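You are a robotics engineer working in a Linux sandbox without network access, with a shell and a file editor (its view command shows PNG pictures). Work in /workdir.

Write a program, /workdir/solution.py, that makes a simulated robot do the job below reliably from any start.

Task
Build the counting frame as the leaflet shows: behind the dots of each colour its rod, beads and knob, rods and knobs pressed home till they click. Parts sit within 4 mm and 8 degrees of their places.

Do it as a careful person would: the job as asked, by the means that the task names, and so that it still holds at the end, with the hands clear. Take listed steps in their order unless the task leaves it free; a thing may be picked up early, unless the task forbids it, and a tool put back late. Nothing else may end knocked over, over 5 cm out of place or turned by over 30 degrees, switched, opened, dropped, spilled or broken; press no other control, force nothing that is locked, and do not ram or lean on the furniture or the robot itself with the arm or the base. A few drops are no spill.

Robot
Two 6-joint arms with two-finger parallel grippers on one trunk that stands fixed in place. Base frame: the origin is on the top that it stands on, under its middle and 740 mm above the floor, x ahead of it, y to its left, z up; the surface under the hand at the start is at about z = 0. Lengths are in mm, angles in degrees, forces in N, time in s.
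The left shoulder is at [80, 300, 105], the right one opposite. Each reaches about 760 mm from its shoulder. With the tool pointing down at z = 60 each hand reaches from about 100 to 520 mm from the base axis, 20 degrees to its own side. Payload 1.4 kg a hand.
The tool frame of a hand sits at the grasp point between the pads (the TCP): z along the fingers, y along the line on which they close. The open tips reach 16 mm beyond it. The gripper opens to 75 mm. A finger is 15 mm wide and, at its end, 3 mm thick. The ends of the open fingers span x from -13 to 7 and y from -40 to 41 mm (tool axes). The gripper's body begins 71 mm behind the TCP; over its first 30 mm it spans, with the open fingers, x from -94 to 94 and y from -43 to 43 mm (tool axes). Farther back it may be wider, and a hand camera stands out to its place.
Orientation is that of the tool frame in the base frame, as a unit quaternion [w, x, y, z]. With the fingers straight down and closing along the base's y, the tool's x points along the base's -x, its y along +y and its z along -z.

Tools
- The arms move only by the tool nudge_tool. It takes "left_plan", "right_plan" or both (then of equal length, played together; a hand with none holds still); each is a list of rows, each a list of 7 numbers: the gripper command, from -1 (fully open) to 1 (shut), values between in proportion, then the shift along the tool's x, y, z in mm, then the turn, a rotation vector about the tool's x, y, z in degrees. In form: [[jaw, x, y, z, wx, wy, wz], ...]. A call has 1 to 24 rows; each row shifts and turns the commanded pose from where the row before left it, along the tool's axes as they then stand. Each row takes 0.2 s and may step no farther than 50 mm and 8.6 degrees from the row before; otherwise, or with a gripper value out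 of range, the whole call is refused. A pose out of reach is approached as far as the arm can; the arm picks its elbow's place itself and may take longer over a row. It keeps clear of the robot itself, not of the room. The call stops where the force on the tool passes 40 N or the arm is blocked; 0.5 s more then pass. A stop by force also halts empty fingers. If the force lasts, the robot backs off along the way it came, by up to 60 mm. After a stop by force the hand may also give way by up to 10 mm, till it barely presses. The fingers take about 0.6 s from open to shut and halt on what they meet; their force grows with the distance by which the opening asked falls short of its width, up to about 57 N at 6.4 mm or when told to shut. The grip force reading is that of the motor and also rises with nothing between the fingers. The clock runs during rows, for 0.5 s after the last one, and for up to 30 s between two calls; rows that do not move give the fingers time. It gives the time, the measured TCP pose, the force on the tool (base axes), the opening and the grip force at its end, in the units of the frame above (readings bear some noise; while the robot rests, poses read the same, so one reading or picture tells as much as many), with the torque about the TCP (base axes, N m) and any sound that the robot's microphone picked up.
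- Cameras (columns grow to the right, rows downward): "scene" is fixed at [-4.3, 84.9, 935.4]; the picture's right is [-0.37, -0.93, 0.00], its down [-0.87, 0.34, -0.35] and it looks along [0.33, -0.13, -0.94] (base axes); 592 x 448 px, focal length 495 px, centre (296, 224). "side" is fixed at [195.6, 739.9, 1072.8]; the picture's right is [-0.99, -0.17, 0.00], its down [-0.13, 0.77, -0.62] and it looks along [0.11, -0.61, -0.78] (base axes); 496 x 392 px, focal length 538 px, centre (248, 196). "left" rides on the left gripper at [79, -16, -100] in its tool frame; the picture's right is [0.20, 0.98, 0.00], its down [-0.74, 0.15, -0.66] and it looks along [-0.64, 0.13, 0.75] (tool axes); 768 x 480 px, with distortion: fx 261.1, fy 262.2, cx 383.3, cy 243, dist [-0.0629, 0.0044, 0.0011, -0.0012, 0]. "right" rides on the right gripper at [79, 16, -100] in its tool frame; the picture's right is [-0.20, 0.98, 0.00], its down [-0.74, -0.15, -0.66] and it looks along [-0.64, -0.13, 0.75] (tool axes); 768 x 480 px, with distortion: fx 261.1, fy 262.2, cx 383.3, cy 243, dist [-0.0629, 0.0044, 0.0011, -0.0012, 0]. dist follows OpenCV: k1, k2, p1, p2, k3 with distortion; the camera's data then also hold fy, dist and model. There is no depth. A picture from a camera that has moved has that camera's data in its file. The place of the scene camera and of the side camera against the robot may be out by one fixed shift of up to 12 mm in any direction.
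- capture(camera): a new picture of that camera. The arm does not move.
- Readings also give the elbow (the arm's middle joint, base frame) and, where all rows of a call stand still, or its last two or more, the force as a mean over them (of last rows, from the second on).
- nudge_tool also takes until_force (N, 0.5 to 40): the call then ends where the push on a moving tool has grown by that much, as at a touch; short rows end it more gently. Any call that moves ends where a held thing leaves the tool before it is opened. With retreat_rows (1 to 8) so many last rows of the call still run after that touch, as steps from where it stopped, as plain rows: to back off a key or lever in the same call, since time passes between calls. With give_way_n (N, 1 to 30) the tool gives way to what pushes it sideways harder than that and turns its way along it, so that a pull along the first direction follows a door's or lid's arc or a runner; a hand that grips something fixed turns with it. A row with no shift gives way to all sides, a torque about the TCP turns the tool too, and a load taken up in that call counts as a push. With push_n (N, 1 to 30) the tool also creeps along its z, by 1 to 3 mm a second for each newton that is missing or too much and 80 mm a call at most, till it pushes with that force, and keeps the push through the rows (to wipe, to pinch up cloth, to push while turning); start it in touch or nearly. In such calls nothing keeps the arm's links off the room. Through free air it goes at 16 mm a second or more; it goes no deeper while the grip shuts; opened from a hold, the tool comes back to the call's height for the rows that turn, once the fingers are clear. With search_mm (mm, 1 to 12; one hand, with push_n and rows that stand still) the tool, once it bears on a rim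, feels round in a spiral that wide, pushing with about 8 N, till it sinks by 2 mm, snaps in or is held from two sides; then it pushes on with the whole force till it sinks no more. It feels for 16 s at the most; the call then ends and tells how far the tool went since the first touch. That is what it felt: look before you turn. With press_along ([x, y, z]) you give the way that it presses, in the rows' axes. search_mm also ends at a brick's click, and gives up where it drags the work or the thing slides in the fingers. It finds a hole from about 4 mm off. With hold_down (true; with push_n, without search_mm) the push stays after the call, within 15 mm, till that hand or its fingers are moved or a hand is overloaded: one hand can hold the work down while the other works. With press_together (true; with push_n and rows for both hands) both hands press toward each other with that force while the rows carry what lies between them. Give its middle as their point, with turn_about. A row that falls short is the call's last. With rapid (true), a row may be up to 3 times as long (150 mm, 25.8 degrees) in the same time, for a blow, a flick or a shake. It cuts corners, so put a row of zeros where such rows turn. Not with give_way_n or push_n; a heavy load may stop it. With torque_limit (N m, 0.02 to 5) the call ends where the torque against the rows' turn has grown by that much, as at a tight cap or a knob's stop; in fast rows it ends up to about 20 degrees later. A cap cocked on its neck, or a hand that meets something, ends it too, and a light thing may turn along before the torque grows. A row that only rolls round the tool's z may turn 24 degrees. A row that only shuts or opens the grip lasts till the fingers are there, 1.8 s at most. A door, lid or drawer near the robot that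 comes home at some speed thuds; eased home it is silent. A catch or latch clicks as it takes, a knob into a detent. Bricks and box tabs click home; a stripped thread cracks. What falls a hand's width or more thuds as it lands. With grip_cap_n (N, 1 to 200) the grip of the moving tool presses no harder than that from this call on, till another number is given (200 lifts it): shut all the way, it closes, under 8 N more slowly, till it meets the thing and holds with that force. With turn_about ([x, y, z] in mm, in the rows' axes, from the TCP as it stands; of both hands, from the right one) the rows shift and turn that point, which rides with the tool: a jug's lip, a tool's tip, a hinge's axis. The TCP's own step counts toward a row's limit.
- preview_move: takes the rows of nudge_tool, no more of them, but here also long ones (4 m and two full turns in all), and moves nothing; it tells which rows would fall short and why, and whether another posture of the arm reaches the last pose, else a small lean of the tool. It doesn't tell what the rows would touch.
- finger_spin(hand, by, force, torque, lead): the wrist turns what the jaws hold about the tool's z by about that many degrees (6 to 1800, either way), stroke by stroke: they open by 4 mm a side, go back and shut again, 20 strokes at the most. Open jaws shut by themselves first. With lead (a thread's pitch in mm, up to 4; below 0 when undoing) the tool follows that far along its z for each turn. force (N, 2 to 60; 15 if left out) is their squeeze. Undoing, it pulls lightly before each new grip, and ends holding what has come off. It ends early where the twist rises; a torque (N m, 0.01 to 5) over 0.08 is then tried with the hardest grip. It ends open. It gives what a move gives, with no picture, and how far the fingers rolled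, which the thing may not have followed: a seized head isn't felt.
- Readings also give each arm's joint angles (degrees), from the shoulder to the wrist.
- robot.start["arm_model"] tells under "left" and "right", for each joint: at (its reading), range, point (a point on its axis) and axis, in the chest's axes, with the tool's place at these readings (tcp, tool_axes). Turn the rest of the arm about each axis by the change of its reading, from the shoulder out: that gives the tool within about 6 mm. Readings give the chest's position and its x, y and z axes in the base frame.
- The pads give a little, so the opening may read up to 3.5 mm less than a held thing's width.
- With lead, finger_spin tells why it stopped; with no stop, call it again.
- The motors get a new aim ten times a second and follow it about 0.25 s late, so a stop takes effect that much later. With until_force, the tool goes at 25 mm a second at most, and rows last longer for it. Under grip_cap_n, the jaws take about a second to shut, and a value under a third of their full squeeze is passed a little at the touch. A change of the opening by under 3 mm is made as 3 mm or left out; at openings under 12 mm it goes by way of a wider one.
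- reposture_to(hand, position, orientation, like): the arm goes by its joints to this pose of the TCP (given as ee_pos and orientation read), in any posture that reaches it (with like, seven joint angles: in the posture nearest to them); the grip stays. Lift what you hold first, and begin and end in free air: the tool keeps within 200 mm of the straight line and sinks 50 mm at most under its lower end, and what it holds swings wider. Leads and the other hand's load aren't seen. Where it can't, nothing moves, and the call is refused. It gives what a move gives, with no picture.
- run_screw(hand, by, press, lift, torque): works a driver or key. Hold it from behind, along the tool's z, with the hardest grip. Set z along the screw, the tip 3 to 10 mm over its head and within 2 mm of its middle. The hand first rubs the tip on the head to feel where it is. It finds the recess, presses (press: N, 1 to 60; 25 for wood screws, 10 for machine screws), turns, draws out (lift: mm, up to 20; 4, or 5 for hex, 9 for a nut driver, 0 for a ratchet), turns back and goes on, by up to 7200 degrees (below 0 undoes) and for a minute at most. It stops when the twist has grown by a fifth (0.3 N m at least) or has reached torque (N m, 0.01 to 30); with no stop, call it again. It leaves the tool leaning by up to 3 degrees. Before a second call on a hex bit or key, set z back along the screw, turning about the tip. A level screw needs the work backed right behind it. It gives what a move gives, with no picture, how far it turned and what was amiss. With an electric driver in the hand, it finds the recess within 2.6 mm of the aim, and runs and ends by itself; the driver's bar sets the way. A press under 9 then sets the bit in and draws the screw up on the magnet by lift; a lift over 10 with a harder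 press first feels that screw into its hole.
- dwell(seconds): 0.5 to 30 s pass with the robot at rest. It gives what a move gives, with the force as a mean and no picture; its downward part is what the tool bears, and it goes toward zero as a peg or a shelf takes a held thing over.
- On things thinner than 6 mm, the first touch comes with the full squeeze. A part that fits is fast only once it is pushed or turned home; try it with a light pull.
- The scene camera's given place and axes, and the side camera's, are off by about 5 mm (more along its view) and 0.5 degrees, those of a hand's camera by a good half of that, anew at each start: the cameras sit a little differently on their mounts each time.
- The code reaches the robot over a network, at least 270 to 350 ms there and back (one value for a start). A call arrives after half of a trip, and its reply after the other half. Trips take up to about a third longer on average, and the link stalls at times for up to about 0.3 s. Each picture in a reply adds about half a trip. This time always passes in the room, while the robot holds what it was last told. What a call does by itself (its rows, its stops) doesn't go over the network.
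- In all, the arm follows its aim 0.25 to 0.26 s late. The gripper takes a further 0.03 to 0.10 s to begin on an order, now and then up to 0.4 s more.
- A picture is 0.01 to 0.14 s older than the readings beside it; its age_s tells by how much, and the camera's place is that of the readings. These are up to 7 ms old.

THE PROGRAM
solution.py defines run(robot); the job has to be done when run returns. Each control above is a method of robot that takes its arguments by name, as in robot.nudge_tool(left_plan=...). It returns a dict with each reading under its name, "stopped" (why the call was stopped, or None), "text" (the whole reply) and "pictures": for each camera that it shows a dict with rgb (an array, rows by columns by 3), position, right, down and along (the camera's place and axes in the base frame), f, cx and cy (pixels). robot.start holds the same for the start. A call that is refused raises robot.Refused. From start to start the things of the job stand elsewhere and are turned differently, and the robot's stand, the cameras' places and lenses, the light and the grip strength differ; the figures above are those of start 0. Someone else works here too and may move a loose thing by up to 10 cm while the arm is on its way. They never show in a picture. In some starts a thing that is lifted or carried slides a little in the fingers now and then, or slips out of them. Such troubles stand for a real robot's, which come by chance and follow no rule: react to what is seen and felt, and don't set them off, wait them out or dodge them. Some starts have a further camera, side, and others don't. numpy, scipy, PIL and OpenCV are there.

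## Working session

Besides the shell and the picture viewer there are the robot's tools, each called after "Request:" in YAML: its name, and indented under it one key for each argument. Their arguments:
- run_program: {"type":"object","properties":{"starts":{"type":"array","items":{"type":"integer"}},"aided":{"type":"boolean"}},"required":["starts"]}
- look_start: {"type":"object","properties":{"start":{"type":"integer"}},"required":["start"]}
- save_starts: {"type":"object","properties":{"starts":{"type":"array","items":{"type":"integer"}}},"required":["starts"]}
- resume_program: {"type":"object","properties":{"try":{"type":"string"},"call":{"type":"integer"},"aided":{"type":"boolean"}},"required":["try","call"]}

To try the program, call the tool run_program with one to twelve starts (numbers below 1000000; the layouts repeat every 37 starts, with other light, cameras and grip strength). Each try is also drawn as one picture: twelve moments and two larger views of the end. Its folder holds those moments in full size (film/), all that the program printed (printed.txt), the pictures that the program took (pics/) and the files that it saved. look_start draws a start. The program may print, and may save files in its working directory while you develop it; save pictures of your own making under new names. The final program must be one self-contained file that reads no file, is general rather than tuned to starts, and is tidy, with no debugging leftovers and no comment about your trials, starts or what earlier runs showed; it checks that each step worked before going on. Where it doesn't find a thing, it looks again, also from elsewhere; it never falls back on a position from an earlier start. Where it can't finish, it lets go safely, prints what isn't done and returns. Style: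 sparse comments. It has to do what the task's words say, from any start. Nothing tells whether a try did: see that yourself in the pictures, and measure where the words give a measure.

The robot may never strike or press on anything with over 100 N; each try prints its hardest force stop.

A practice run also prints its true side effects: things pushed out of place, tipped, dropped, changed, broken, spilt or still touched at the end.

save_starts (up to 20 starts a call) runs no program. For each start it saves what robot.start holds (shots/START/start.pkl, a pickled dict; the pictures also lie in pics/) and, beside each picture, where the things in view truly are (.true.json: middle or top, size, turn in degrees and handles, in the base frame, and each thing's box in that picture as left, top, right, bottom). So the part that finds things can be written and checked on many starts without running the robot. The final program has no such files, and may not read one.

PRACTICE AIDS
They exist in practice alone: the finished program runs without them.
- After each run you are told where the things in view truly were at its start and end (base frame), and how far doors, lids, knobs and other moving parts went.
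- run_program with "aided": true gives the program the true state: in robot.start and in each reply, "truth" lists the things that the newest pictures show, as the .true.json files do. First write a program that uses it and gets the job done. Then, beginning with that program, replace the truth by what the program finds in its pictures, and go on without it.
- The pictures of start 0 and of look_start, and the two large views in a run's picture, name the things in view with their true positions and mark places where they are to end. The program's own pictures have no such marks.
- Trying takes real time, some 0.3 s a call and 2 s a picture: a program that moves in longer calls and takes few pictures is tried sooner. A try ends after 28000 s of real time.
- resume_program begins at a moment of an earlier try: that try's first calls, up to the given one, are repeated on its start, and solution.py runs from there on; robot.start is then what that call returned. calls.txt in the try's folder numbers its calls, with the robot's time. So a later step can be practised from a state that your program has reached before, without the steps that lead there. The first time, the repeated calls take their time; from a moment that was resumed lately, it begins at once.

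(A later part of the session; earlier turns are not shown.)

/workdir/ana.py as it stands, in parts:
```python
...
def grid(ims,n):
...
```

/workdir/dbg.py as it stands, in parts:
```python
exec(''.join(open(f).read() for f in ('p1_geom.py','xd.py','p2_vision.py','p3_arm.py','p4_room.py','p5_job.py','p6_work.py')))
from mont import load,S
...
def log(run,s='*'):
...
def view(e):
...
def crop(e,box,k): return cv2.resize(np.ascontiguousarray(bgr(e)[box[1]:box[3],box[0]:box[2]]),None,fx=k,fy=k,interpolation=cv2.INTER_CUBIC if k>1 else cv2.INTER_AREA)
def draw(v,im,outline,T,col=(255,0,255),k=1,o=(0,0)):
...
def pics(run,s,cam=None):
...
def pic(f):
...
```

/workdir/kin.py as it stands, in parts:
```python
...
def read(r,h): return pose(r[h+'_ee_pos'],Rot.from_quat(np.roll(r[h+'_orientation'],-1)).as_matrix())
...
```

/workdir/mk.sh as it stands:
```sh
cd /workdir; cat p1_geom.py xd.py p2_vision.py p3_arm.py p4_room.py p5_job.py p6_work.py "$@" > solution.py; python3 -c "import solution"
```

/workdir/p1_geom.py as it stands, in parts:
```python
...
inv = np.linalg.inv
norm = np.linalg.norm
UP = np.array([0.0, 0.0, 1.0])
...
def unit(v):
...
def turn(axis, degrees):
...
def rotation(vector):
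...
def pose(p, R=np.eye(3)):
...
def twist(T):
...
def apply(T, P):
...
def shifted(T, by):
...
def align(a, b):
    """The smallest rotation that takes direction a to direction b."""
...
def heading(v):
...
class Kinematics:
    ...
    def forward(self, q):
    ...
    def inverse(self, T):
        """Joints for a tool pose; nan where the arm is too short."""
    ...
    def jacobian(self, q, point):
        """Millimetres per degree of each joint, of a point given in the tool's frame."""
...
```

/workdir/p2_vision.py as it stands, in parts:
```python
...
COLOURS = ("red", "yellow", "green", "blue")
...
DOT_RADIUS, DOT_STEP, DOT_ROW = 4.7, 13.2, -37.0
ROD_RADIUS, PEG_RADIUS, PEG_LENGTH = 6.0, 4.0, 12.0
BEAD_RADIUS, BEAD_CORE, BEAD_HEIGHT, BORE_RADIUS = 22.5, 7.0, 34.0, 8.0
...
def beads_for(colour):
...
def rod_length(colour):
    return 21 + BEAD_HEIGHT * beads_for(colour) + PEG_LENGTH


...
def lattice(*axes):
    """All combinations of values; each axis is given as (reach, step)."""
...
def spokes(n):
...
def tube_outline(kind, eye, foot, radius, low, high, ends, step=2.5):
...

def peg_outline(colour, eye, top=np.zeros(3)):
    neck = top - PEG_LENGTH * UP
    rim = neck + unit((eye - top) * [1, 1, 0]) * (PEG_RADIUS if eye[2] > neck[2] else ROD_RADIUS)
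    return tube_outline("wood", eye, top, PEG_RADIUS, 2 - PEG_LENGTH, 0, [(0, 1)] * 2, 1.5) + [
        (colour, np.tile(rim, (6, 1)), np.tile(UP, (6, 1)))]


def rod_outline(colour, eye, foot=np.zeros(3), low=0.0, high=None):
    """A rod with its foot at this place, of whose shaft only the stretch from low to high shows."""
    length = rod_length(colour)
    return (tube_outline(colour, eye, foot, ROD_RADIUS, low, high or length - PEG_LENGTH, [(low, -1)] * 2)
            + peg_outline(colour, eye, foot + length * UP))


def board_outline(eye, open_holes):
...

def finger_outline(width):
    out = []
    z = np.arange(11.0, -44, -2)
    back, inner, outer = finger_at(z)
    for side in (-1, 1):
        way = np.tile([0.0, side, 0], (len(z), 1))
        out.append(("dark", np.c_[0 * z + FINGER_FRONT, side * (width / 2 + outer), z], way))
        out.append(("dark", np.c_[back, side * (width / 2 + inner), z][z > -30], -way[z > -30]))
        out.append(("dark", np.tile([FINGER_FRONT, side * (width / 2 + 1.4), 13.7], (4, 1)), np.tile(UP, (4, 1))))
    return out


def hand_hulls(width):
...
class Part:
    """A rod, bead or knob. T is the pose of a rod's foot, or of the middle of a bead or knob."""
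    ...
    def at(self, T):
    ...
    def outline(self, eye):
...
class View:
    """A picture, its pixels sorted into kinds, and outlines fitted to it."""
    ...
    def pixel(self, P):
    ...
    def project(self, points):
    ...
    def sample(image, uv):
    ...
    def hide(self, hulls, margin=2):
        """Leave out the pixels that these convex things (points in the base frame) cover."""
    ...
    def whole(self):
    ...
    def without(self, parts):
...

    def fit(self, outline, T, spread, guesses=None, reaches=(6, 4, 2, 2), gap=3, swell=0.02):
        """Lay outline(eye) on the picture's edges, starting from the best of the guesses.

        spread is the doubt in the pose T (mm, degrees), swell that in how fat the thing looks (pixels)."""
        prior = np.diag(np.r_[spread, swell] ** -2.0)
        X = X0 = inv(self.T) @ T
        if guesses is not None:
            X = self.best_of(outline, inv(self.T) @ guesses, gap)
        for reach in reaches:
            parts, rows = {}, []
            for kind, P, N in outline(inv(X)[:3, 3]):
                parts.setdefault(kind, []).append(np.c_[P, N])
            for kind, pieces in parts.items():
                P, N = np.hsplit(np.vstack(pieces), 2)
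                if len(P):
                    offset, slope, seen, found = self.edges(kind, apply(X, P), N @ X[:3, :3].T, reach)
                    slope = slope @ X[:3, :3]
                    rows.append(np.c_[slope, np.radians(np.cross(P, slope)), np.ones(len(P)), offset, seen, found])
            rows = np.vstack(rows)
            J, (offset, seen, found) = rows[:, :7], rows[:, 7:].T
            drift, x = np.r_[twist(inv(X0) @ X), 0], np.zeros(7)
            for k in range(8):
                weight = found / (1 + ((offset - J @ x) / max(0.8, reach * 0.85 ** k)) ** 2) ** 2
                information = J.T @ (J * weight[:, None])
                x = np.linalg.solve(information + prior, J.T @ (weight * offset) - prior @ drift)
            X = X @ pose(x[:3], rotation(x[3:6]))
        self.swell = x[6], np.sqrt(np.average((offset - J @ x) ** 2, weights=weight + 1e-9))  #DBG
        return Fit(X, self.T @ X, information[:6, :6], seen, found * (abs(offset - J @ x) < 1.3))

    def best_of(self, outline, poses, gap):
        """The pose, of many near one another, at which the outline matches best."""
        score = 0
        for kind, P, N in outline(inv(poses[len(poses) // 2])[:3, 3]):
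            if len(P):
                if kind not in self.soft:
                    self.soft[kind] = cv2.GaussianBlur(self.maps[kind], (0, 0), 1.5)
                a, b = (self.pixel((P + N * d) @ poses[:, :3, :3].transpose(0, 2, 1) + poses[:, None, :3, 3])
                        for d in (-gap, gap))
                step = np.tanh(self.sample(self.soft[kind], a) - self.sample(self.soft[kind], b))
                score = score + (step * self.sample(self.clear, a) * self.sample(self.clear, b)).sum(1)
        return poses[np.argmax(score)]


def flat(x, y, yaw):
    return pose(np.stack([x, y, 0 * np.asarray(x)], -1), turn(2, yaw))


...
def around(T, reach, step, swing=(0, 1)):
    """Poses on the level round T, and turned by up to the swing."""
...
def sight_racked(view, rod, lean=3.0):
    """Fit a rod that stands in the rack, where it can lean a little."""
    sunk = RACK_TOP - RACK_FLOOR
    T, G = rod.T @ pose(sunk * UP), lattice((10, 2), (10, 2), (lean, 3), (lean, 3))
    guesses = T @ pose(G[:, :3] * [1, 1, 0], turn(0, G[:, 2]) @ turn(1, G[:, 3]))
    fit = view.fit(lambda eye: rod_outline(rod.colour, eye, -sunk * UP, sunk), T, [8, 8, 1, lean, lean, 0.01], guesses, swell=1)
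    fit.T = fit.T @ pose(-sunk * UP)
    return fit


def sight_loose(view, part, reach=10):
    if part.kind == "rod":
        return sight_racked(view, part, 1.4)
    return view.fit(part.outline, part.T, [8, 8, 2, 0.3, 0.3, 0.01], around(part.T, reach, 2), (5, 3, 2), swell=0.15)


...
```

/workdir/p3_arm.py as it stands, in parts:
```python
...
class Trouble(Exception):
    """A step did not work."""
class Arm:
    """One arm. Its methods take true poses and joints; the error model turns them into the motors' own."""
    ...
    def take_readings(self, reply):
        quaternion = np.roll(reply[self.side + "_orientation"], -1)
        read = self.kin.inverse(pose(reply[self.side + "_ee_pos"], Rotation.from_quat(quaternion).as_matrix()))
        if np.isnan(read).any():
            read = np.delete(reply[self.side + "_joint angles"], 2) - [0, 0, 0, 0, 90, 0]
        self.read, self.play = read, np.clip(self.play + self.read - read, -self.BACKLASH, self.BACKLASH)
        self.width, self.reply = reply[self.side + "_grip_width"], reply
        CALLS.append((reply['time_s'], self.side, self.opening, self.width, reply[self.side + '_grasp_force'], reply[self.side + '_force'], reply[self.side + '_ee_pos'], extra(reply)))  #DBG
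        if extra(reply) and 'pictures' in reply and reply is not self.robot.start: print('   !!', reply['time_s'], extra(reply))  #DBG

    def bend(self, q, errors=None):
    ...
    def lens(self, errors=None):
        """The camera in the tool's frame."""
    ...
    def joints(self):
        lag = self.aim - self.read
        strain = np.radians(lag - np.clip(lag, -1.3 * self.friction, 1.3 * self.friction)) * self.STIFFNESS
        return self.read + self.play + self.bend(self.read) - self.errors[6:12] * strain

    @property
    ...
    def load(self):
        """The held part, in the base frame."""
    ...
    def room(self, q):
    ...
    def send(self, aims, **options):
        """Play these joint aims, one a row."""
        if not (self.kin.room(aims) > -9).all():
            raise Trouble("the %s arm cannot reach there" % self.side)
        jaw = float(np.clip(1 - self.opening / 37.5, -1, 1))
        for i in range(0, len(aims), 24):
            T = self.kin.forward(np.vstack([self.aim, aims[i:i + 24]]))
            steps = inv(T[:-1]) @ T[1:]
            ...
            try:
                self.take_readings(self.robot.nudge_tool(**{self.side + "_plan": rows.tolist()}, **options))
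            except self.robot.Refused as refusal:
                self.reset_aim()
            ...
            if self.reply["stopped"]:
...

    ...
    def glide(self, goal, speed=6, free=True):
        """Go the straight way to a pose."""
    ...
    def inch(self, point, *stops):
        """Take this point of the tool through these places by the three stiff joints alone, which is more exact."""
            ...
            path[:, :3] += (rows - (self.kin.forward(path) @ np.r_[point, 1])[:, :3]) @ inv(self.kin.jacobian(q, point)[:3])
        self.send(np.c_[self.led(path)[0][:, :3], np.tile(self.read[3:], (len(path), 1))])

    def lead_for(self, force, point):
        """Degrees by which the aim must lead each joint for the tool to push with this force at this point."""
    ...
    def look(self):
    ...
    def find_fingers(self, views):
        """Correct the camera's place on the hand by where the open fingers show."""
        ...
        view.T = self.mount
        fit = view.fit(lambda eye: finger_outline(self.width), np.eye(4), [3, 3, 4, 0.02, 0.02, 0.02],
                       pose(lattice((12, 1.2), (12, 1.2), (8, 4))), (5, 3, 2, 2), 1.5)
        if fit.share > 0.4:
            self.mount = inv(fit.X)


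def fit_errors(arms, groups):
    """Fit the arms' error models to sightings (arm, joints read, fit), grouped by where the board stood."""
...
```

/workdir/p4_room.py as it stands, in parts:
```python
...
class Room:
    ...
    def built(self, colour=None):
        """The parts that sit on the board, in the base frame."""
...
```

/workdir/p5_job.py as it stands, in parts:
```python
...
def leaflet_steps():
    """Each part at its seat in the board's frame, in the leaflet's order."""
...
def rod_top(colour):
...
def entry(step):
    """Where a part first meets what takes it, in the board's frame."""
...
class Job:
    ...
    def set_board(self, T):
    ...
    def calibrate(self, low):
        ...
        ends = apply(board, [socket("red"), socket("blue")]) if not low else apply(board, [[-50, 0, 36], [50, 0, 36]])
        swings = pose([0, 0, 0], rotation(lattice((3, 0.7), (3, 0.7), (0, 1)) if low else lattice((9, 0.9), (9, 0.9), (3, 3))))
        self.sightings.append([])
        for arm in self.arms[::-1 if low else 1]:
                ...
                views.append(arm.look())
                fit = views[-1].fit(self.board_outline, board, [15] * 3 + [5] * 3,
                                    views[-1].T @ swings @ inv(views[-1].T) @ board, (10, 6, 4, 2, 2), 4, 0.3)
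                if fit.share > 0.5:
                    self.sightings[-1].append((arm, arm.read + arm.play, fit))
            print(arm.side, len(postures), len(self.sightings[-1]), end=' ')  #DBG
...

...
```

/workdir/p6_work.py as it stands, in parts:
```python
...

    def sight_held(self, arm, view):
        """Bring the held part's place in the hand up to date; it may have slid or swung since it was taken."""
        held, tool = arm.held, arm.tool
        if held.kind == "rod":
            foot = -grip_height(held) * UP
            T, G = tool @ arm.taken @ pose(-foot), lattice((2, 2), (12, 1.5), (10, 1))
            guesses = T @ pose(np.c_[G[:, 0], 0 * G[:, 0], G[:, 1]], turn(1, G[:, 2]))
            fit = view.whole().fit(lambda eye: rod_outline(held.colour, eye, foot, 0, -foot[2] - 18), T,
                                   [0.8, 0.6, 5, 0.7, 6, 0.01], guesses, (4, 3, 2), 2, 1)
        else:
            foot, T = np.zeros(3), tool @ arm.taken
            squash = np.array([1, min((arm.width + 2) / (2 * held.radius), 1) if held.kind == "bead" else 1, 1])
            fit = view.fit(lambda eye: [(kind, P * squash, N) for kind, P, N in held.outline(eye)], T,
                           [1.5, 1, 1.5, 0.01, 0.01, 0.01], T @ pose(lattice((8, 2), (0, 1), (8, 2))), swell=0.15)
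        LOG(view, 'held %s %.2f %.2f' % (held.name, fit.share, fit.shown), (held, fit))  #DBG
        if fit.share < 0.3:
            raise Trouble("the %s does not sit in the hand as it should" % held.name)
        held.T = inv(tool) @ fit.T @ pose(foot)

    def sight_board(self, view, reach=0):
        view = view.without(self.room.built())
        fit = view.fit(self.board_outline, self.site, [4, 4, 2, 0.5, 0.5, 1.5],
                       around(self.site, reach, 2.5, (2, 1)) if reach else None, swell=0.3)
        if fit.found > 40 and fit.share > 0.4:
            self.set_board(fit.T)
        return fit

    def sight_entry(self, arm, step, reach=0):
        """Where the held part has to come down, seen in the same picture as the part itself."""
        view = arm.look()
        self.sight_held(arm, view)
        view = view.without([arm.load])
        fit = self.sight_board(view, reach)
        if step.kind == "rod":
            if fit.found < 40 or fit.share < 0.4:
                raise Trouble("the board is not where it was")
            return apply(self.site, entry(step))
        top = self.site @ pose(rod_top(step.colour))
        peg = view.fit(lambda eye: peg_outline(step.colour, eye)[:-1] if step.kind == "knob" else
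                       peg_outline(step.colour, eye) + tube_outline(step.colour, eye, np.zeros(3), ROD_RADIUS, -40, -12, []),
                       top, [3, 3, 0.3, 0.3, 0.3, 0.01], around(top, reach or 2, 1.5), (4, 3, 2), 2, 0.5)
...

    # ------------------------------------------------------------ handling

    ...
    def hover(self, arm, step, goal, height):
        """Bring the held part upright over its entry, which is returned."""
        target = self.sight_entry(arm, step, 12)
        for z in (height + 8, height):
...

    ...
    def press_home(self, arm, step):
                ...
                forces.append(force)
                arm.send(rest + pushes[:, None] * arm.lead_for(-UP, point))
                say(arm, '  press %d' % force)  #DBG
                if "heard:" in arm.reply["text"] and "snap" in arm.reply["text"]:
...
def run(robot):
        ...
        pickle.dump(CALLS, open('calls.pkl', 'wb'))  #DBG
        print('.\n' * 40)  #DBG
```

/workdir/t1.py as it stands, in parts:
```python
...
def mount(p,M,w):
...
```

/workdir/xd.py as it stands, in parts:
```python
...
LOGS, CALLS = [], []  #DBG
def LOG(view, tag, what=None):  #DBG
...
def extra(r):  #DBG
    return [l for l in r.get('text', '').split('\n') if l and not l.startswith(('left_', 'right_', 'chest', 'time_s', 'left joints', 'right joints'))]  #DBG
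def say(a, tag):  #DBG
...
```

View /workdir/v/a.png

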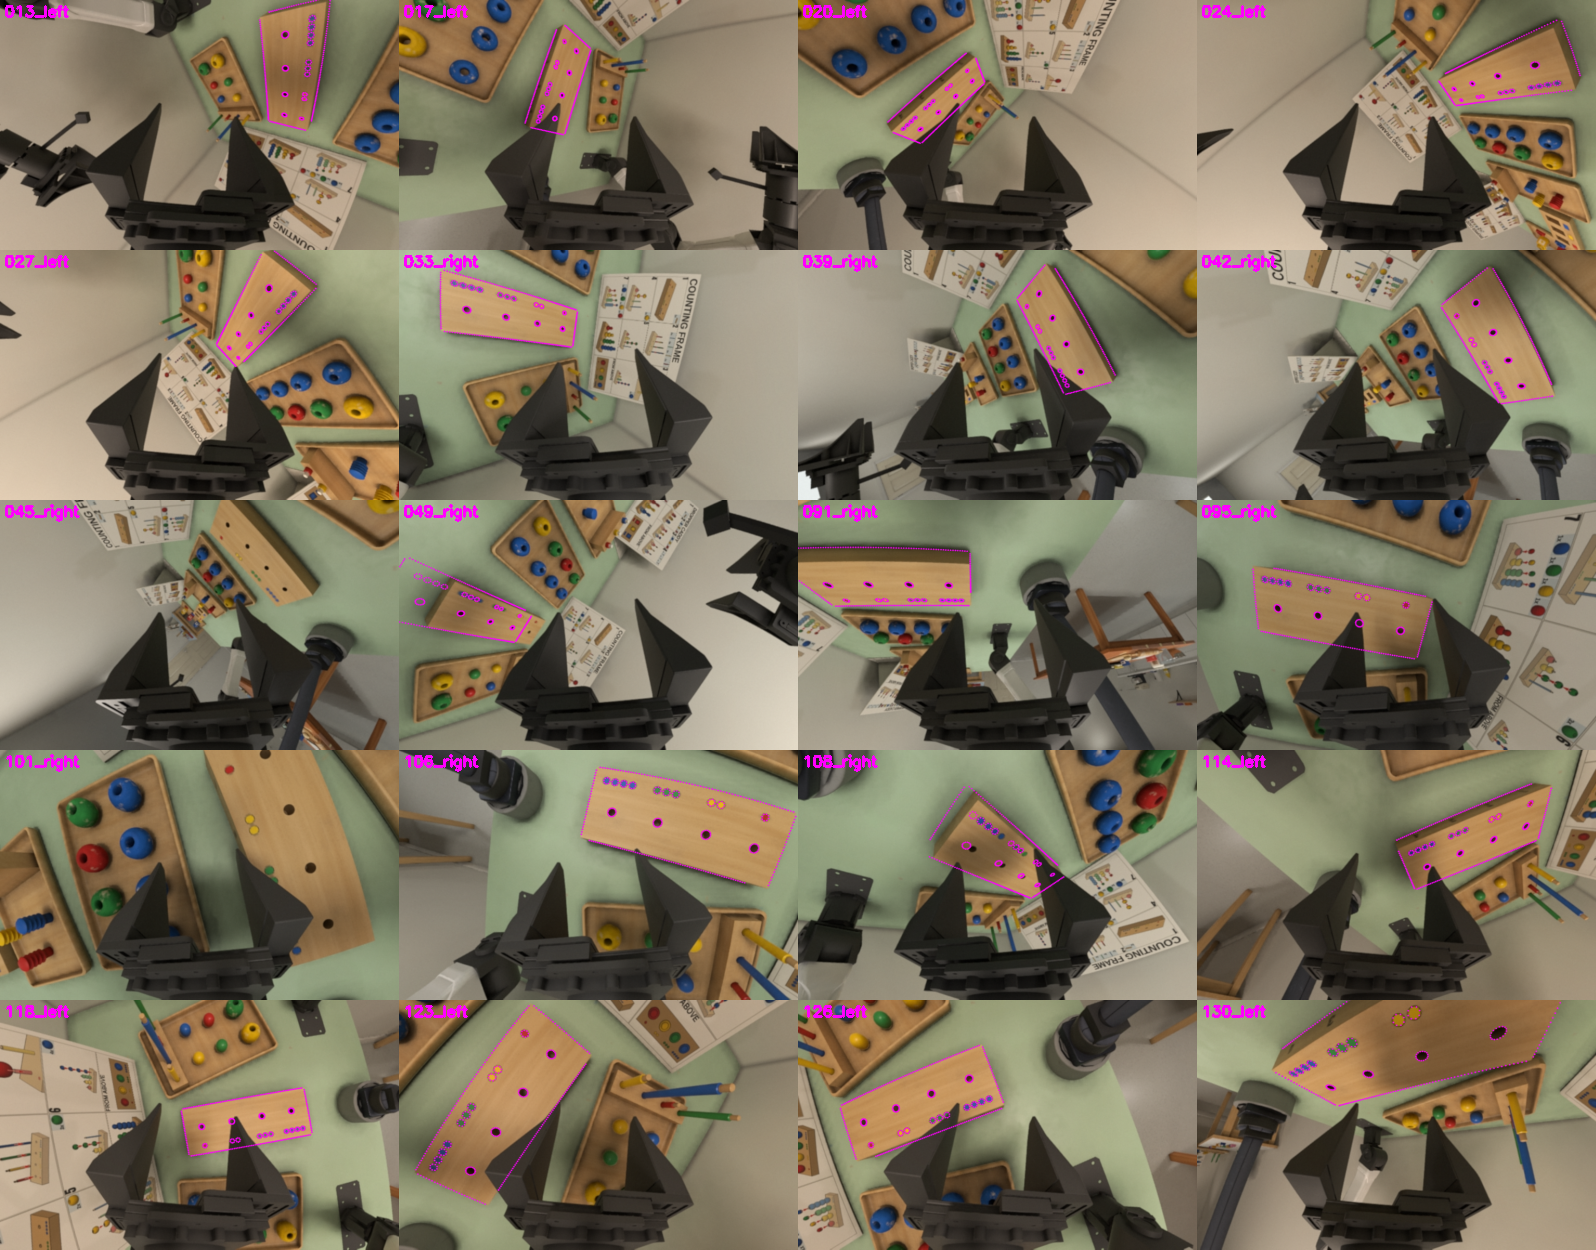

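```bash
cd /workdir && python3 - <<'E'
def sub(f,a,b):
    s=open(f).read(); assert s.count(a)==1,(f,a,s.count(a)); open(f,'w').write(s.replace(a,b))
sub('p2_vision.py','''    def fit(self, outline, T, spread, guesses=None, reaches=(6, 4, 2, 2), gap=3, swell=0.02):
        """Lay outline(eye) on the picture's edges, starting from the best of the guesses.
''','''    def fit(self, outline, T, spread, start=None, reaches=(6, 4, 2, 2), swell=0.02):
        """Lay outline(eye) on the picture's edges, beginning at the pose start, if one is given.
''')
sub('p2_vision.py','''        X = X0 = inv(self.T) @ T
        if guesses is not None:
            X = self.best_of(outline, inv(self.T) @ guesses, gap)
''','''        X0, X = inv(self.T) @ T, inv(self.T) @ (T if start is None else start)
''')
s=open('p2_vision.py').read()
i=s.index('    def best_of(');j=s.index('def flat(')
s=s[:i]+'''    def match(self, outline, poses, gap):
        """How well the outline matches at each of many poses near one another; gap is in pixels."""
        score, poses = np.zeros(len(poses)), inv(self.T) @ poses
        for kind, P, N in outline(inv(poses[len(poses) // 2])[:3, 3]):
            if len(P):
                if kind not in self.soft:
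                    self.soft[kind] = cv2.GaussianBlur(self.maps[kind], (0, 0), 1.5)
                uv, beyond = (self.pixel(Q @ poses[:, :3, :3].transpose(0, 2, 1) + poses[:, None, :3, 3])
                              for Q in (P, P + 0.1 * N))
                a, b = (uv + d * unit(beyond - uv) for d in (-gap, gap))
                step = np.tanh(self.sample(self.soft[kind], a) - self.sample(self.soft[kind], b))
                score += (step * self.sample(self.clear, a) * self.sample(self.clear, b)).sum(1)
        return score

    def best_of(self, outline, poses, gap=3.5):
        return poses[np.argmax(self.match(outline, poses, gap))]

    def swung(self, T, reach, step, roll=0):
        """The poses that T would have if the camera were turned by up to so many degrees."""
        swings = pose([0, 0, 0], rotation(lattice((reach, step), (reach, step), (roll, 3))))
        return self.T @ swings @ inv(self.T) @ T

    def search(self, outline, T, spread, guesses, tries):
        """The best of the fits that begin at the best few guesses, each well apart from the others."""
        score, fits = self.match(outline, guesses, 3.5), []
        spots = self.project(guesses[:, :3, 3])
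        while len(fits) < tries and not any(fit.share > 0.9 for fit in fits):
            best = score.argmax()
            fits.append(self.fit(outline, T, spread, guesses[best], (8, 5, 3, 2, 2), 0.3))
            score[norm(spots - spots[best], axis=1) < 10] = -np.inf
        return max(fits, key=lambda fit: fit.found * fit.share)


'''+s[j:]
s=s.replace('''    fit = view.fit(lambda eye: rod_outline(rod.colour, eye, -sunk * UP, sunk), T, [8, 8, 1, lean, lean, 0.01], guesses, swell=1)
''','''    outline = functools.partial(rod_outline, rod.colour, foot=-sunk * UP, low=sunk)
    fit = view.fit(outline, T, [8, 8, 1, lean, lean, 0.01], view.best_of(outline, guesses), swell=1)
''')
s=s.replace('''    return view.fit(part.outline, part.T, [8, 8, 2, 0.3, 0.3, 0.01], around(part.T, reach, 2), (5, 3, 2), swell=0.15)
''','''    start = view.best_of(part.outline, around(part.T, reach, 2))
    return view.fit(part.outline, part.T, [8, 8, 2, 0.3, 0.3, 0.01], start, (5, 3, 2), 0.15)
''')
open('p2_vision.py','w').write(s)
sub('p3_arm.py','''        fit = view.fit(lambda eye: finger_outline(self.width), np.eye(4), [3, 3, 4, 0.02, 0.02, 0.02],
                       pose(lattice((12, 1.2), (12, 1.2), (8, 4))), (5, 3, 2, 2), 1.5)
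''','''        outline = functools.partial(finger_outline, self.width)
        start = view.best_of(outline, pose(lattice((12, 1.2), (12, 1.2), (8, 4))), 3)
        fit = view.fit(outline, np.eye(4), [3, 3, 4, 0.02, 0.02, 0.02], start, (5, 3, 2, 2))
''')
sub('p2_vision.py','def finger_outline(width):','def finger_outline(width, eye):')
E
cat >> dbg.py <<'E'
class Mock:
    def __init__(s,n): s.start=pickle.load(open(f'shots/{n}/start.pkl','rb'))
def replay(arm,f,mount0):
    """view with the arm set to the readings of picture file f"""
    j=pic(f);v=View(j);arm.read=arm.kin.inverse(v.T@inv(mount0));arm.aim=arm.read.copy();arm.play=np.zeros(6)
    v.T=arm.kin.forward(arm.read+arm.bend(arm.read))@arm.lens()
    return v.hide([apply(v.T@inv(arm.lens()),P) for P in hand_hulls(arm.width)],3)
E
cat > /tmp/a.py <<'E'
exec(open('dbg.py').read())
import time
from tr import truth
for s,b in ((1,(303,-15,178)),(2,(263,-59,164)),(0,(341,-7,-156))):
    rb=Mock(s);arms={k:Arm(rb,k) for k in ('left','right')};m0={k:a.mount.copy() for k,a in arms.items()}
    fs=pics(21,s,('left','right'));fs=fs[:10]+fs[16:26]
    board=flat(b[0]+12,b[1]-8,b[2]+1.5);shots=[];t=time.time();vs={k:[] for k in arms}
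    for f in fs:
        a=arms['left' if 'left' in f else 'right'];v=replay(a,f,m0[a.side]);vs[a.side].append(v)
        fit=v.search(lambda eye: board_outline(eye,COLOURS),board,[15]*3+[5]*3,v.swung(board,9,.9,3),4)
        print('%.2f/%d'%(fit.share,fit.found),end=' ')
        if fit.share>.7: shots.append((a,a.read,fit))
    print(time.time()-t)
    for k,a in arms.items(): a.find_fingers(vs[k][:5]);print(twist(inv(m0[k])@a.mount),end=' ')
    B=fit_errors(list(arms.values()),[shots]);print(B[:2,3])
    for a,q,f in shots: print(a.side[0],twist(inv(a.kin.forward(q+a.bend(q))@a.lens()@f.X)@B)[:3].round(0).astype(int),end=' ')
    print()
    for a in arms.values(): print(a.errors.round(2).tolist())
E
python3 /tmp/a.py
```

```text
0.97/322 1.00/280 0.90/231 0.98/330 0.98/327 0.97/327 1.00/256 1.00/322 0.93/301 0.96/325 0.98/322 0.98/299 1.00/182 0.99/330 0.96/241 0.97/309 0.99/280 0.97/270 1.00/275 0.94/255 3.8161370754241943
[-0.02 -3.5   0.22  0.   -0.   -0.  ] [ 3.12  0.76  2.01 -0.    0.   -0.  ] [321.05  -5.96]
l [0 0 0] l [ 2  0 -2] l [1 3 2] l [ 0  0 -1] l [1 0 0] r [-1 -1  0] r [ 1  0 -1] r [ 1 -1  0] r [ 0 -1  1] r [0 1 0] r [0 2 0] r [0 0 0] r [-2  1  0] r [ 0 -1  1] r [1 1 0] l [-1 -2 -3] l [0 1 1] l [-1  0 -1] l [-1 -1  1] l [-1  0  1] 
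[1.22, -0.1, -1.08, -2.02, 0.73, -2.23, 0.0, 0.07, 0.21, 0.24, 1.01, 0.0, -0.05, 0.26, -0.09, 0.35, 0.52, -0.3]
[1.33, -0.58, -1.52, -5.78, 1.21, 0.66, -0.0, 0.06, 0.37, 0.11, -0.24, 0.0, 0.06, -0.36, 0.18, 0.15, -1.08, 0.54]
0.98/293 0.99/312 1.00/204 0.99/330 0.98/325 0.98/218 0.85/283 0.98/294 0.97/325 0.92/280 0.90/253 0.97/270 0.99/165 0.99/304 0.91/270 0.99/310 0.64/143 0.91/247 1.00/334 0.99/258 3.8827669620513916
[-0.9   0.08 -0.98 -0.   -0.    0.  ] [ 2.17 -1.13  0.62  0.    0.    0.  ] [252.74 -52.02]
l [ 0 -1 -1] l [ 0 -1 -4] l [0 3 0] l [-1  1  1] l [1 2 1] r [ 0  1 -1] r [3 2 6] r [ 0 -1  1] r [2 0 1] r [ 1 -1 -1] r [-1 -1  0] r [-2  0  0] r [-2  1 -1] r [ 0 -2  2] r [ 0  1 -1] l [-2  0  0] l [-1  1  0] l [ 0 -2 -2] l [1 1 0] 
[2.27, 0.92, 0.19, 5.46, 0.72, -0.2, 0.0, -0.0, 0.04, 0.99, 0.46, -0.0, -0.39, -0.31, 0.03, -0.83, -0.11, 0.33]
[1.83, 0.52, -2.17, 0.51, 0.32, 3.0, -0.0, 0.03, 0.4, 0.28, -0.23, -0.0, -0.16, 0.1, -0.11, 1.09, 0.28, 0.24]
0.99/334 1.00/311 0.99/210 0.97/321 1.00/338 0.99/334 0.99/303 0.98/310 0.96/325 0.90/281 0.92/257 0.91/277 1.00/216 1.00/280 0.97/262 0.99/296 0.99/281 1.00/237 1.00/287 0.94/258 3.270117998123169
[-0.57  0.2  -2.58  0.    0.   -0.  ] [-1.02  0.66 -0.94  0.    0.    0.  ] [347.95  -1.75]
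l [-1  0  0] l [ 2 -1  0] l [2 0 4] l [ 1  0 -1] l [0 1 2] r [-2  1  0] r [-1  0 -1] r [-1 -1  0] r [ 2 -1  1] r [2 1 2] r [0 4 1] r [ 0  3 -1] r [0 0 0] r [ 1 -1  1] r [1 0 0] l [ 0 -2 -2] l [0 0 0] l [-1 -1 -3] l [-1  0  0] l [-1  0  0] 
[1.2, -0.82, -0.07, -0.54, -0.93, -0.62, -0.0, 0.06, 0.18, 0.47, 1.05, 0.0, 0.08, 0.39, 0.04, -1.23, -0.12, -1.08]
[0.5, -0.45, -1.93, -2.14, 0.6, -1.54, 0.0, 0.05, 0.3, 0.13, 0.98, 0.0, -0.14, 0.35, -0.03, 0.5, 0.18, -0.12]
```

```bash
cd /workdir && python3 - <<'E'
s=open('p2_vision.py').read()
i=s.index('def peg_outline(');j=s.index('def rod_outline(')
s=s[:i]+'''def peg_outline(colour, eye, top=np.zeros(3)):
    neck = top - PEG_LENGTH * UP
    arc = spokes(16)[np.arange(-3, 4)] @ turn(2, heading(eye - top)).T
    above = eye[2] > neck[2]
    rim = (colour, neck + PEG_RADIUS * arc, UP - arc) if above else (colour, neck + ROD_RADIUS * arc, UP + 0 * arc)
    return tube_outline("wood", eye, top, PEG_RADIUS, -PEG_LENGTH, 0, [(0, 1)], 1.5) + [rim, rim]


'''+s[j:]
open('p2_vision.py','w').write(s)
E
cat > /tmp/a.py <<'E'
exec(open('dbg.py').read())
L=log(21,0)
steps=leaflet_steps();ims=[]
def seq(name,ks,nf):
    idx=[i for i,e in enumerate(L) if e['tag'].startswith('held '+name)]
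    site=flat(349,2,-156.);col,kind=name.split()
    for k in ks:
        e=L[idx[k]];v=view(e);held=Part(*e['what'])
        v.clear[270:,:][:,230:540]=0
        v1=v.without([held]);v2=v1.without([p.at(site@p.T) for p in steps[:nf]])
        f=v2.search(lambda eye: board_outline(eye,[]),site,[4,4,3,.6,.6,1.5],v.swung(site,2.5,.5),2)
        site=f.T;top=site@pose(rod_top(col))
        ol=lambda eye: peg_outline(col,eye)+(tube_outline(col,eye,np.zeros(3),ROD_RADIUS,-40,-12,[]) if kind=='bead' else [])
        p=v1.fit(ol,top,[3,3,.3,.3,.3,.01],v1.best_of(ol,around(top,5,1),2.5),(3,2,2),.5)
        ah=unit((top[:3,3]-v.T[:3,3])*[1,1,0]); A=np.array([ah,np.cross(UP,ah),UP])
        print(name,k,'board',f.found,f.seen,'peg',A@(p.T-top)[:3,3],p.found,p.seen)
        c=v.project(top[None,:3,3])[0].astype(int);o=c-[24,34];K=5.5
        im=crop(e,(o[0],o[1],o[0]+48,o[1]+48),K);draw(v,im,ol,p.T,k=K,o=o);ims.append(im)
seq('red knob',(1,2,3,5,7,11),14)
seq('yellow knob',(1,2,3,5,7,11),15)
seq('blue knob',(1,2,3,5,7,11),17)
seq('green knob',(2,3),16)
seq('green bead',(2,3,6,7),7)
cv2.imwrite('v/a.png',grid(ims,6))
E
python3 /tmp/a.py
```

```text
red knob 1 board 54.0 60.0 peg [ 2.4  -0.59  0.03] 13.0 13.0
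red knob 2 board 56.0 58.0 peg [ 1.23 -0.56  0.01] 26.0 33.0
red knob 3 board 47.0 52.0 peg [ 0.98 -0.6   0.02] 24.0 26.0
red knob 5 board 51.0 56.0 peg [ 0.82 -0.54  0.02] 23.0 24.0
red knob 7 board 50.0 55.0 peg [ 0.86 -0.58  0.01] 26.0 33.0
red knob 11 board 55.0 62.0 peg [ 0.53 -0.22  0.01] 27.0 33.0
yellow knob 1 board 66.0 70.0 peg [0. 0. 0.] 0.0 0.0
yellow knob 2 board 67.0 68.0 peg [0.41 0.3  0.01] 20.0 33.0
yellow knob 3 board 55.0 56.0 peg [0.31 0.09 0.01] 21.0 28.0
yellow knob 5 board 55.0 55.0 peg [0.53 0.46 0.01] 22.0 28.0
yellow knob 7 board 56.0 57.0 peg [ 1.03 -0.08  0.01] 19.0 26.0
yellow knob 11 board 57.0 58.0 peg [0.93 0.17 0.01] 21.0 28.0
blue knob 1 board 146.0 151.0 peg [-0. -0.  0.] 0.0 0.0
blue knob 2 board 124.0 124.0 peg [2.16 0.11 0.02] 29.0 32.0
blue knob 3 board 124.0 124.0 peg [1.45 0.05 0.01] 27.0 28.0
blue knob 5 board 123.0 123.0 peg [1.6  0.39 0.01] 28.0 28.0
blue knob 7 board 123.0 123.0 peg [1.66 0.39 0.01] 28.0 32.0
blue knob 11 board 123.0 123.0 peg [1.55 0.34 0.01] 28.0 30.0
green knob 2 board 69.0 69.0 peg [2.37 0.5  0.02] 27.0 33.0
green knob 3 board 69.0 71.0 peg [2.19 0.25 0.01] 26.0 28.0
green bead 2 board 119.0 124.0 peg [ 0.61  0.43 -0.  ] 38.0 50.0
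green bead 3 board 119.0 121.0 peg [ 0.91  0.43 -0.  ] 35.0 43.0
green bead 6 board 135.0 138.0 peg [ 0.36 -0.15 -0.01] 39.0 50.0
green bead 7 board 141.0 145.0 peg [ 0.1  -0.16 -0.01] 37.0 42.0
```

View /workdir/v/a.png

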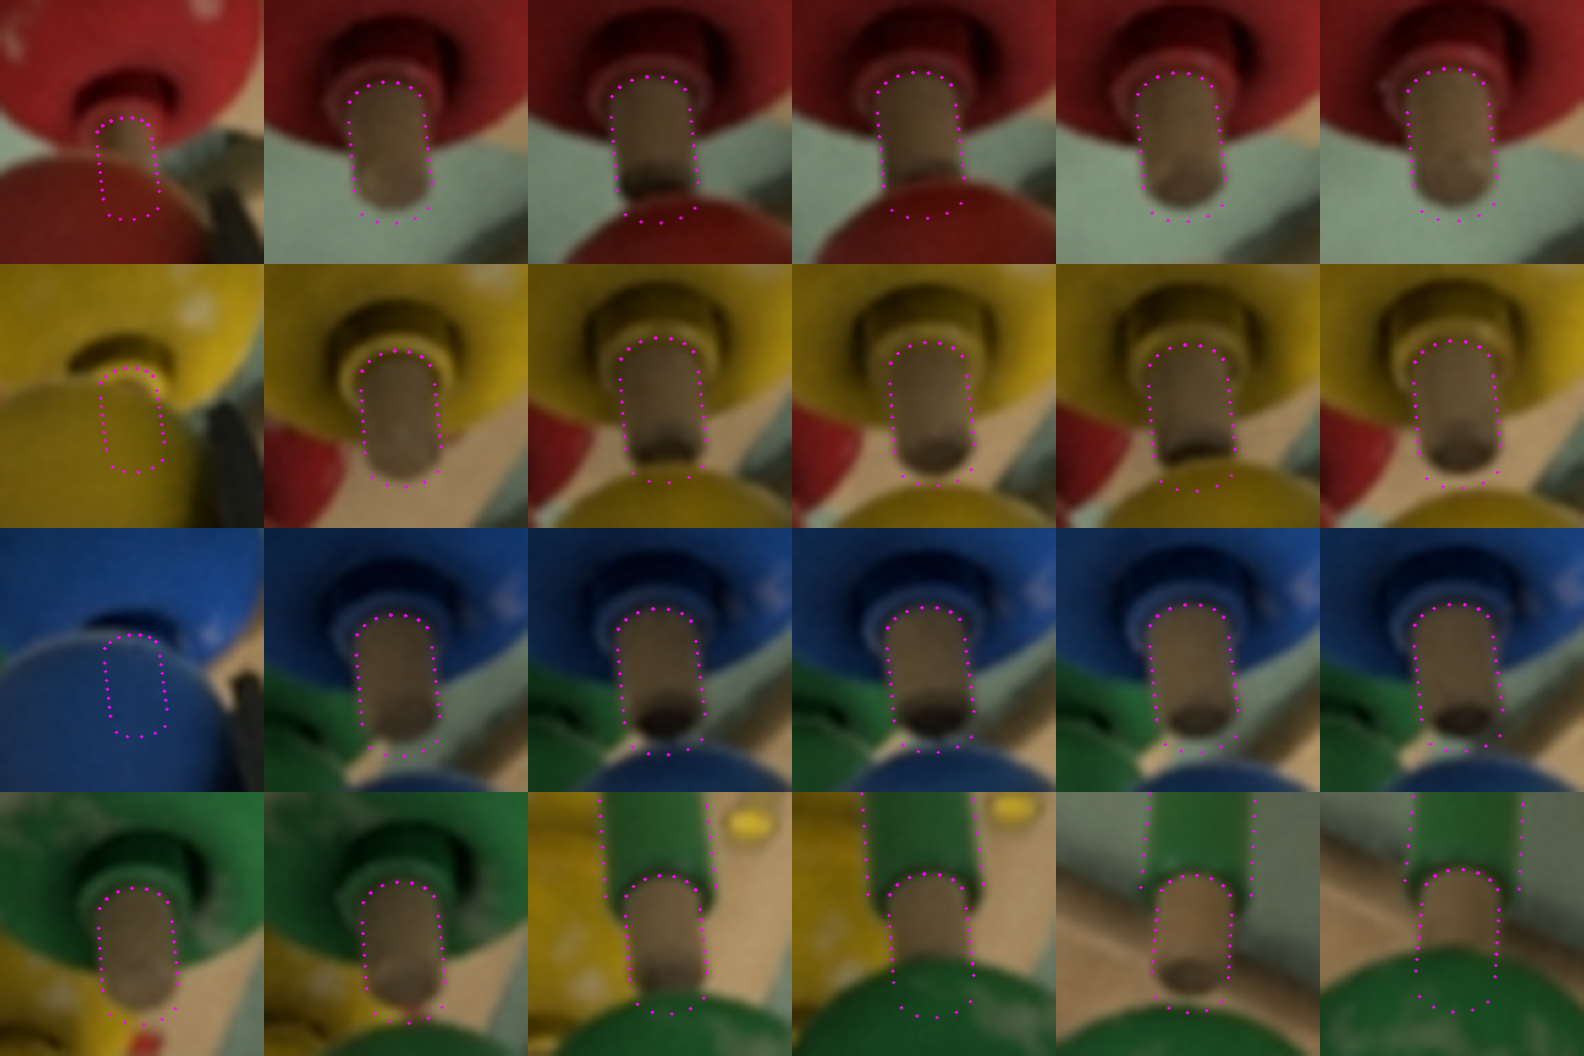

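```bash
cd /workdir && python3 - <<'E'
def sub(f,a,b):
    s=open(f).read(); assert s.count(a)==1,(f,a,s.count(a)); open(f,'w').write(s.replace(a,b))
sub('p2_vision.py','6.0, 4.0, 12.0','6.0, 4.0, 11.0')
sub('p2_vision.py','return 21 + BEAD_HEIGHT * beads_for(colour) + PEG_LENGTH','return 22 + BEAD_HEIGHT * beads_for(colour) + PEG_LENGTH')
sub('p2_vision.py','tube_outline("wood", eye, top, PEG_RADIUS, -PEG_LENGTH, 0, [(0, 1)], 1.5)','tube_outline("wood", eye, top, PEG_RADIUS, -PEG_LENGTH, -1, [(-1, 1)], 1.5)')
sub('p3_arm.py','''        lag = self.aim - self.read
        strain = np.radians(lag - np.clip(lag, -1.3 * self.friction, 1.3 * self.friction)) * self.STIFFNESS
        return self.read + self.play + self.bend(self.read) - self.errors[6:12] * strain
''','''        return self.read + self.play + self.bend(self.read)
''')
sub('p3_arm.py','np.tile(self.read[3:], (len(path), 1))','np.tile(self.aim[3:], (len(path), 1))')
sub('p3_arm.py','''reply[self.side + '_ee_pos'], extra(reply)))  #DBG''','''reply[self.side + '_ee_pos'], extra(reply), read, reply[self.side + '_moment'], getattr(self, 'sent', None)))  #DBG''')
sub('p3_arm.py','''            try:
                self.take_readings(self.robot.nudge_tool(''','''            self.sent = aims[i:i + 24][-1].copy()  #DBG
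            try:
                self.take_readings(self.robot.nudge_tool(''')
sub('p5_job.py','''        swings = pose([0, 0, 0], rotation(lattice((3, 0.7), (3, 0.7), (0, 1)) if low else lattice((9, 0.9), (9, 0.9), (3, 3))))
''','')
sub('p5_job.py','''                fit = views[-1].fit(self.board_outline, board, [15] * 3 + [5] * 3,
                                    views[-1].T @ swings @ inv(views[-1].T) @ board, (10, 6, 4, 2, 2), 4, 0.3)
                if fit.share > 0.5:
''','''                fit = views[-1].search(self.board_outline, board, [15] * 3 + [5] * 3, views[-1].swung(board, 9, 0.9, 3), 4)
                if fit.share > 0.75:
''')
s=open('p6_work.py').read()
i=s.index('    def sight_held(');j=s.index('    # ------------------------------------------------------------ handling')
s=s[:i]+'''    def sight_held(self, arm, view):
        """Bring the held part's place in the hand up to date; it may have slid or swung since it was taken."""
        held, tool = arm.held, arm.tool
        if held.kind == "rod":
            foot = -inv(held.T)[2, 3] * UP
            outline = functools.partial(rod_outline, held.colour, foot=foot, high=-foot[2] - 18)
            T, G = tool @ held.T @ pose(-foot), lattice((16, 1), (16, 0.7))
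            guesses = T @ pose(G[:, :1] * UP) @ pose([0, 0, 0], turn(1, G[:, 1]))
            view = view.whole()
            start = guesses[np.argmax(view.match(lambda eye: outline(eye)[2:], guesses, 3) - norm(G, axis=1) / 12)]
            fit = view.fit(outline, T, [0.4, 0.6, 6, 0.7, 6, 0.01], start, (3, 2, 2), 1)
        else:
            foot, T = np.zeros(3), tool @ held.T
            squash = np.array([1, min((arm.width + 2) / (2 * held.radius), 1) if held.kind == "bead" else 1, 1])

            def outline(eye):
                return [(kind, P * squash, N) for kind, P, N in held.outline(eye)]

            start = view.best_of(outline, T @ pose(lattice((8, 1), (0, 1), (8, 1))))
            fit = view.fit(outline, tool @ arm.taken, [1.5, 1, 1.5, 0.01, 0.01, 0.01], start, (4, 3, 2), 0.15)
        LOG(view, 'held %s %.2f %.2f' % (held.name, fit.share, fit.shown), (held, fit))  #DBG
        if fit.share < 0.3:
            raise Trouble("the %s does not sit in the hand as it should" % held.name)
        held.T = inv(tool) @ fit.T @ pose(foot)

    def sight_board(self, view, reach):
        view = view.without(self.room.built())
        fit = view.search(self.board_outline, self.site, [4, 4, 3, 0.6, 0.6, 1.5], view.swung(self.site, reach, 0.6), 3)
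        if fit.found > 30 and fit.share > 0.6:
            self.set_board(fit.T)
            return True
        print('  board lost', fit.found, fit.seen)  #DBG
        return False

    def sight_entry(self, arm, step, reach=2, touching=False):
        """Where the held part has to come down, seen in the same picture as the part itself."""
        view = arm.look()
        if touching:
            LOG(view, 'touch')  #DBG
        else:
            self.sight_held(arm, view)
        view = view.without([arm.load])
        seen = self.sight_board(view, reach)
        if step.kind == "rod":
            if not seen:
                raise Trouble("the board is not where it was")
            return apply(self.site, entry(step))

        def outline(eye):
            shaft = tube_outline(step.colour, eye, np.zeros(3), ROD_RADIUS, -40, -PEG_LENGTH, [])
            return peg_outline(step.colour, eye) + (shaft if step.kind == "bead" else [])

        top = self.site @ pose(rod_top(step.colour))
        peg = view.fit(outline, top, [3, 3, 0.3, 0.3, 0.3, 0.01], view.best_of(outline, around(top, 6, 1), 2.5), (3, 2, 2), 0.5)
        print('  peg', peg.T[:3, 3] - top[:3, 3], peg.found, peg.seen)  #DBG
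        if peg.found >= 10 and peg.share > 0.55:
            top = peg.T
        elif not seen:
            raise Trouble("the %s rod is not where it was" % step.colour)
        return top[:3, 3] + step.below * UP

'''+s[j:]
s=s.replace("target = self.sight_entry(arm, step, 12)","target = self.sight_entry(arm, step, 5)")
s=s.replace("        print('.\\n' * 40)  #DBG\n","")
open('p6_work.py','w').write(s)
x=open('xd.py').read()
x=x.replace("not l.startswith(('left_',","not l.startswith(('stops so far', 'left_',")
x+='''OUT = open('debug.txt', 'a') if __name__ != 'solution' and __name__ != '__main__' else None  #DBG
show = print  #DBG
def print(*a, **k):  #DBG
    show(*a, **k, file=OUT, flush=True)  #DBG
    if OUT and str(a[0]).startswith(('TROUBLE', 'Not done')): show(*[str(x)[:110] for x in a])  #DBG
'''
open('xd.py','w').write(x)
E
cat > e1.py <<'E'


def trial(self, arm, step, goal, lean, way, da, ds, start, depth, drag, sink):
    """way: -1 drag toward the camera, +1 away"""
    target = self.sight_entry(arm, step, 3)
    ahead = unit(-goal[:3, 0] * [1, 1, 0]); side = np.cross(UP, ahead); A = np.array([ahead, side, UP])
    w = way * ahead
    tip = w if step.kind == 'rod' else -w
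    axis = unit(self.site[:3, 2] + np.tan(np.radians(lean)) * tip)
    off = da * ahead + ds * side - start * w
    for z in (7, 6):
        R = align(goal[:3, :3] @ arm.held.T[:3, 2], axis) @ goal[:3, :3]
        if z == 7:
            arm.glide(pose(target + off + z * UP - R @ arm.held.place, R), 5)
        else:
            arm.inch(arm.held.place, target + off + z * UP)
        target = self.sight_entry(arm, step)
    h = A @ (arm.load.place - target)
    spot = target + off
    arm.inch(arm.held.place, spot + 3 * UP, spot - depth * UP)
    t = self.sight_entry(arm, step, 3, True)
    p1 = A @ (arm.load.place - t); f1 = arm.reply[arm.side + '_force'][2]
    if drag:
        aim = arm.aim.copy()
        J = arm.kin.jacobian(arm.read, arm.held.place)[:3]
        dq = (drag * w - sink * UP) @ inv(J)
        dq += np.sign(dq) * arm.friction[:3] - np.clip(arm.aim - arm.read, -arm.friction, arm.friction)[:3]
        arm.send(aim + np.linspace(0, 1, 16)[1:, None] * np.r_[dq, 0, 0, 0])
        t = self.sight_entry(arm, step, 3, True)
    p2 = A @ (arm.load.place - t); f2 = arm.reply[arm.side + '_force'][2]
    R = align(arm.tool[:3, :3] @ arm.held.T[:3, 2], self.site[:3, 2]) @ arm.tool[:3, :3]
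    arm.glide(pose(arm.load.place + 0.5 * w - 8 * UP - R @ arm.held.place, R), 2, False)
    t = self.sight_entry(arm, step, 3, True)
    p3 = A @ (arm.load.place - t); f3 = arm.reply[arm.side + '_force'][2]
    held = arm.held.T.copy()
    arm.glide(shifted(arm.tool, (8 - p3[2]) * UP), 3)
    self.sight_held(arm, arm.look())
    print('TRIAL', step.kind, 'lean %d way %d da %.1f ds %.1f' % (lean, way, da, ds), 'h', h, 'p1', p1, f1, 'p2', p2, f2, 'p3', p3, f3, 'slip', (arm.held.T - held)[:3, 3], 'IN' if p3[2] < -5 else '--', 'snap' if any('snap' in str(c[7]) for c in CALLS[-6:]) else '')


def feel_in(self, arm, step, target):
    goal = arm.tool
    if step.colour == ('blue' if step.kind == 'rod' else 'red'):
        offs = [(0, 0), (1.5, 0), (-1.5, 0), (0, 1), (0, -1), (0, 2), (0, -2)]
        for lean, way, start, depth, drag, sink in [(0, 1, 0, 4, 0, 0), (7, -1, 3, 3, 10, 3), (7, 1, 3, 2, 10, 2), (0, -1, 3, 3, 10, 3)]:
            for da, ds in offs:
                trial(self, arm, step, goal, lean, way, da, ds, start, depth, drag, sink)
        if step.kind == 'knob':
            raise SystemExit
    for k in range(12):
        target = self.hover(arm, step, goal, 6)
        ahead = unit(-goal[:3, 0] * [1, 1, 0])
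        spot = target + (0, -1, 1, -2, 2, 0)[k % 6] * ahead
        arm.inch(arm.held.place, spot + 3 * UP, spot - 8 * UP)
        t = self.sight_entry(arm, step, 3, True)
        print('  tap', arm.load.place - t)
        if (arm.load.place - t)[2] < -4:
            return t
        arm.glide(shifted(arm.tool, 10 * UP), 3)
    raise SystemExit


Job.feel_in = feel_in
old_steps = leaflet_steps
leaflet_steps = lambda: [old_steps()[0], old_steps()[3], old_steps()[14]] + old_steps()[1:3] + old_steps()[4:14] + old_steps()[15:]
old_run = run
def run(robot):
    try:
        old_run(robot)
    except SystemExit:
        pass
E
python3 - <<'E'
s=open('/workdir/p6_work.py').read()
a='''                arm.send(rest + pushes[:, None] * arm.lead_for(-UP, point))
'''
assert a in s
s=s.replace(a,'''                with contextlib.suppress(Trouble):
                    arm.send(rest + pushes[:, None] * arm.lead_for(-UP, point))
''')
open('/workdir/p6_work.py','w').write(s)
E
sh mk.sh e1.py
```

```text
(no output)
```

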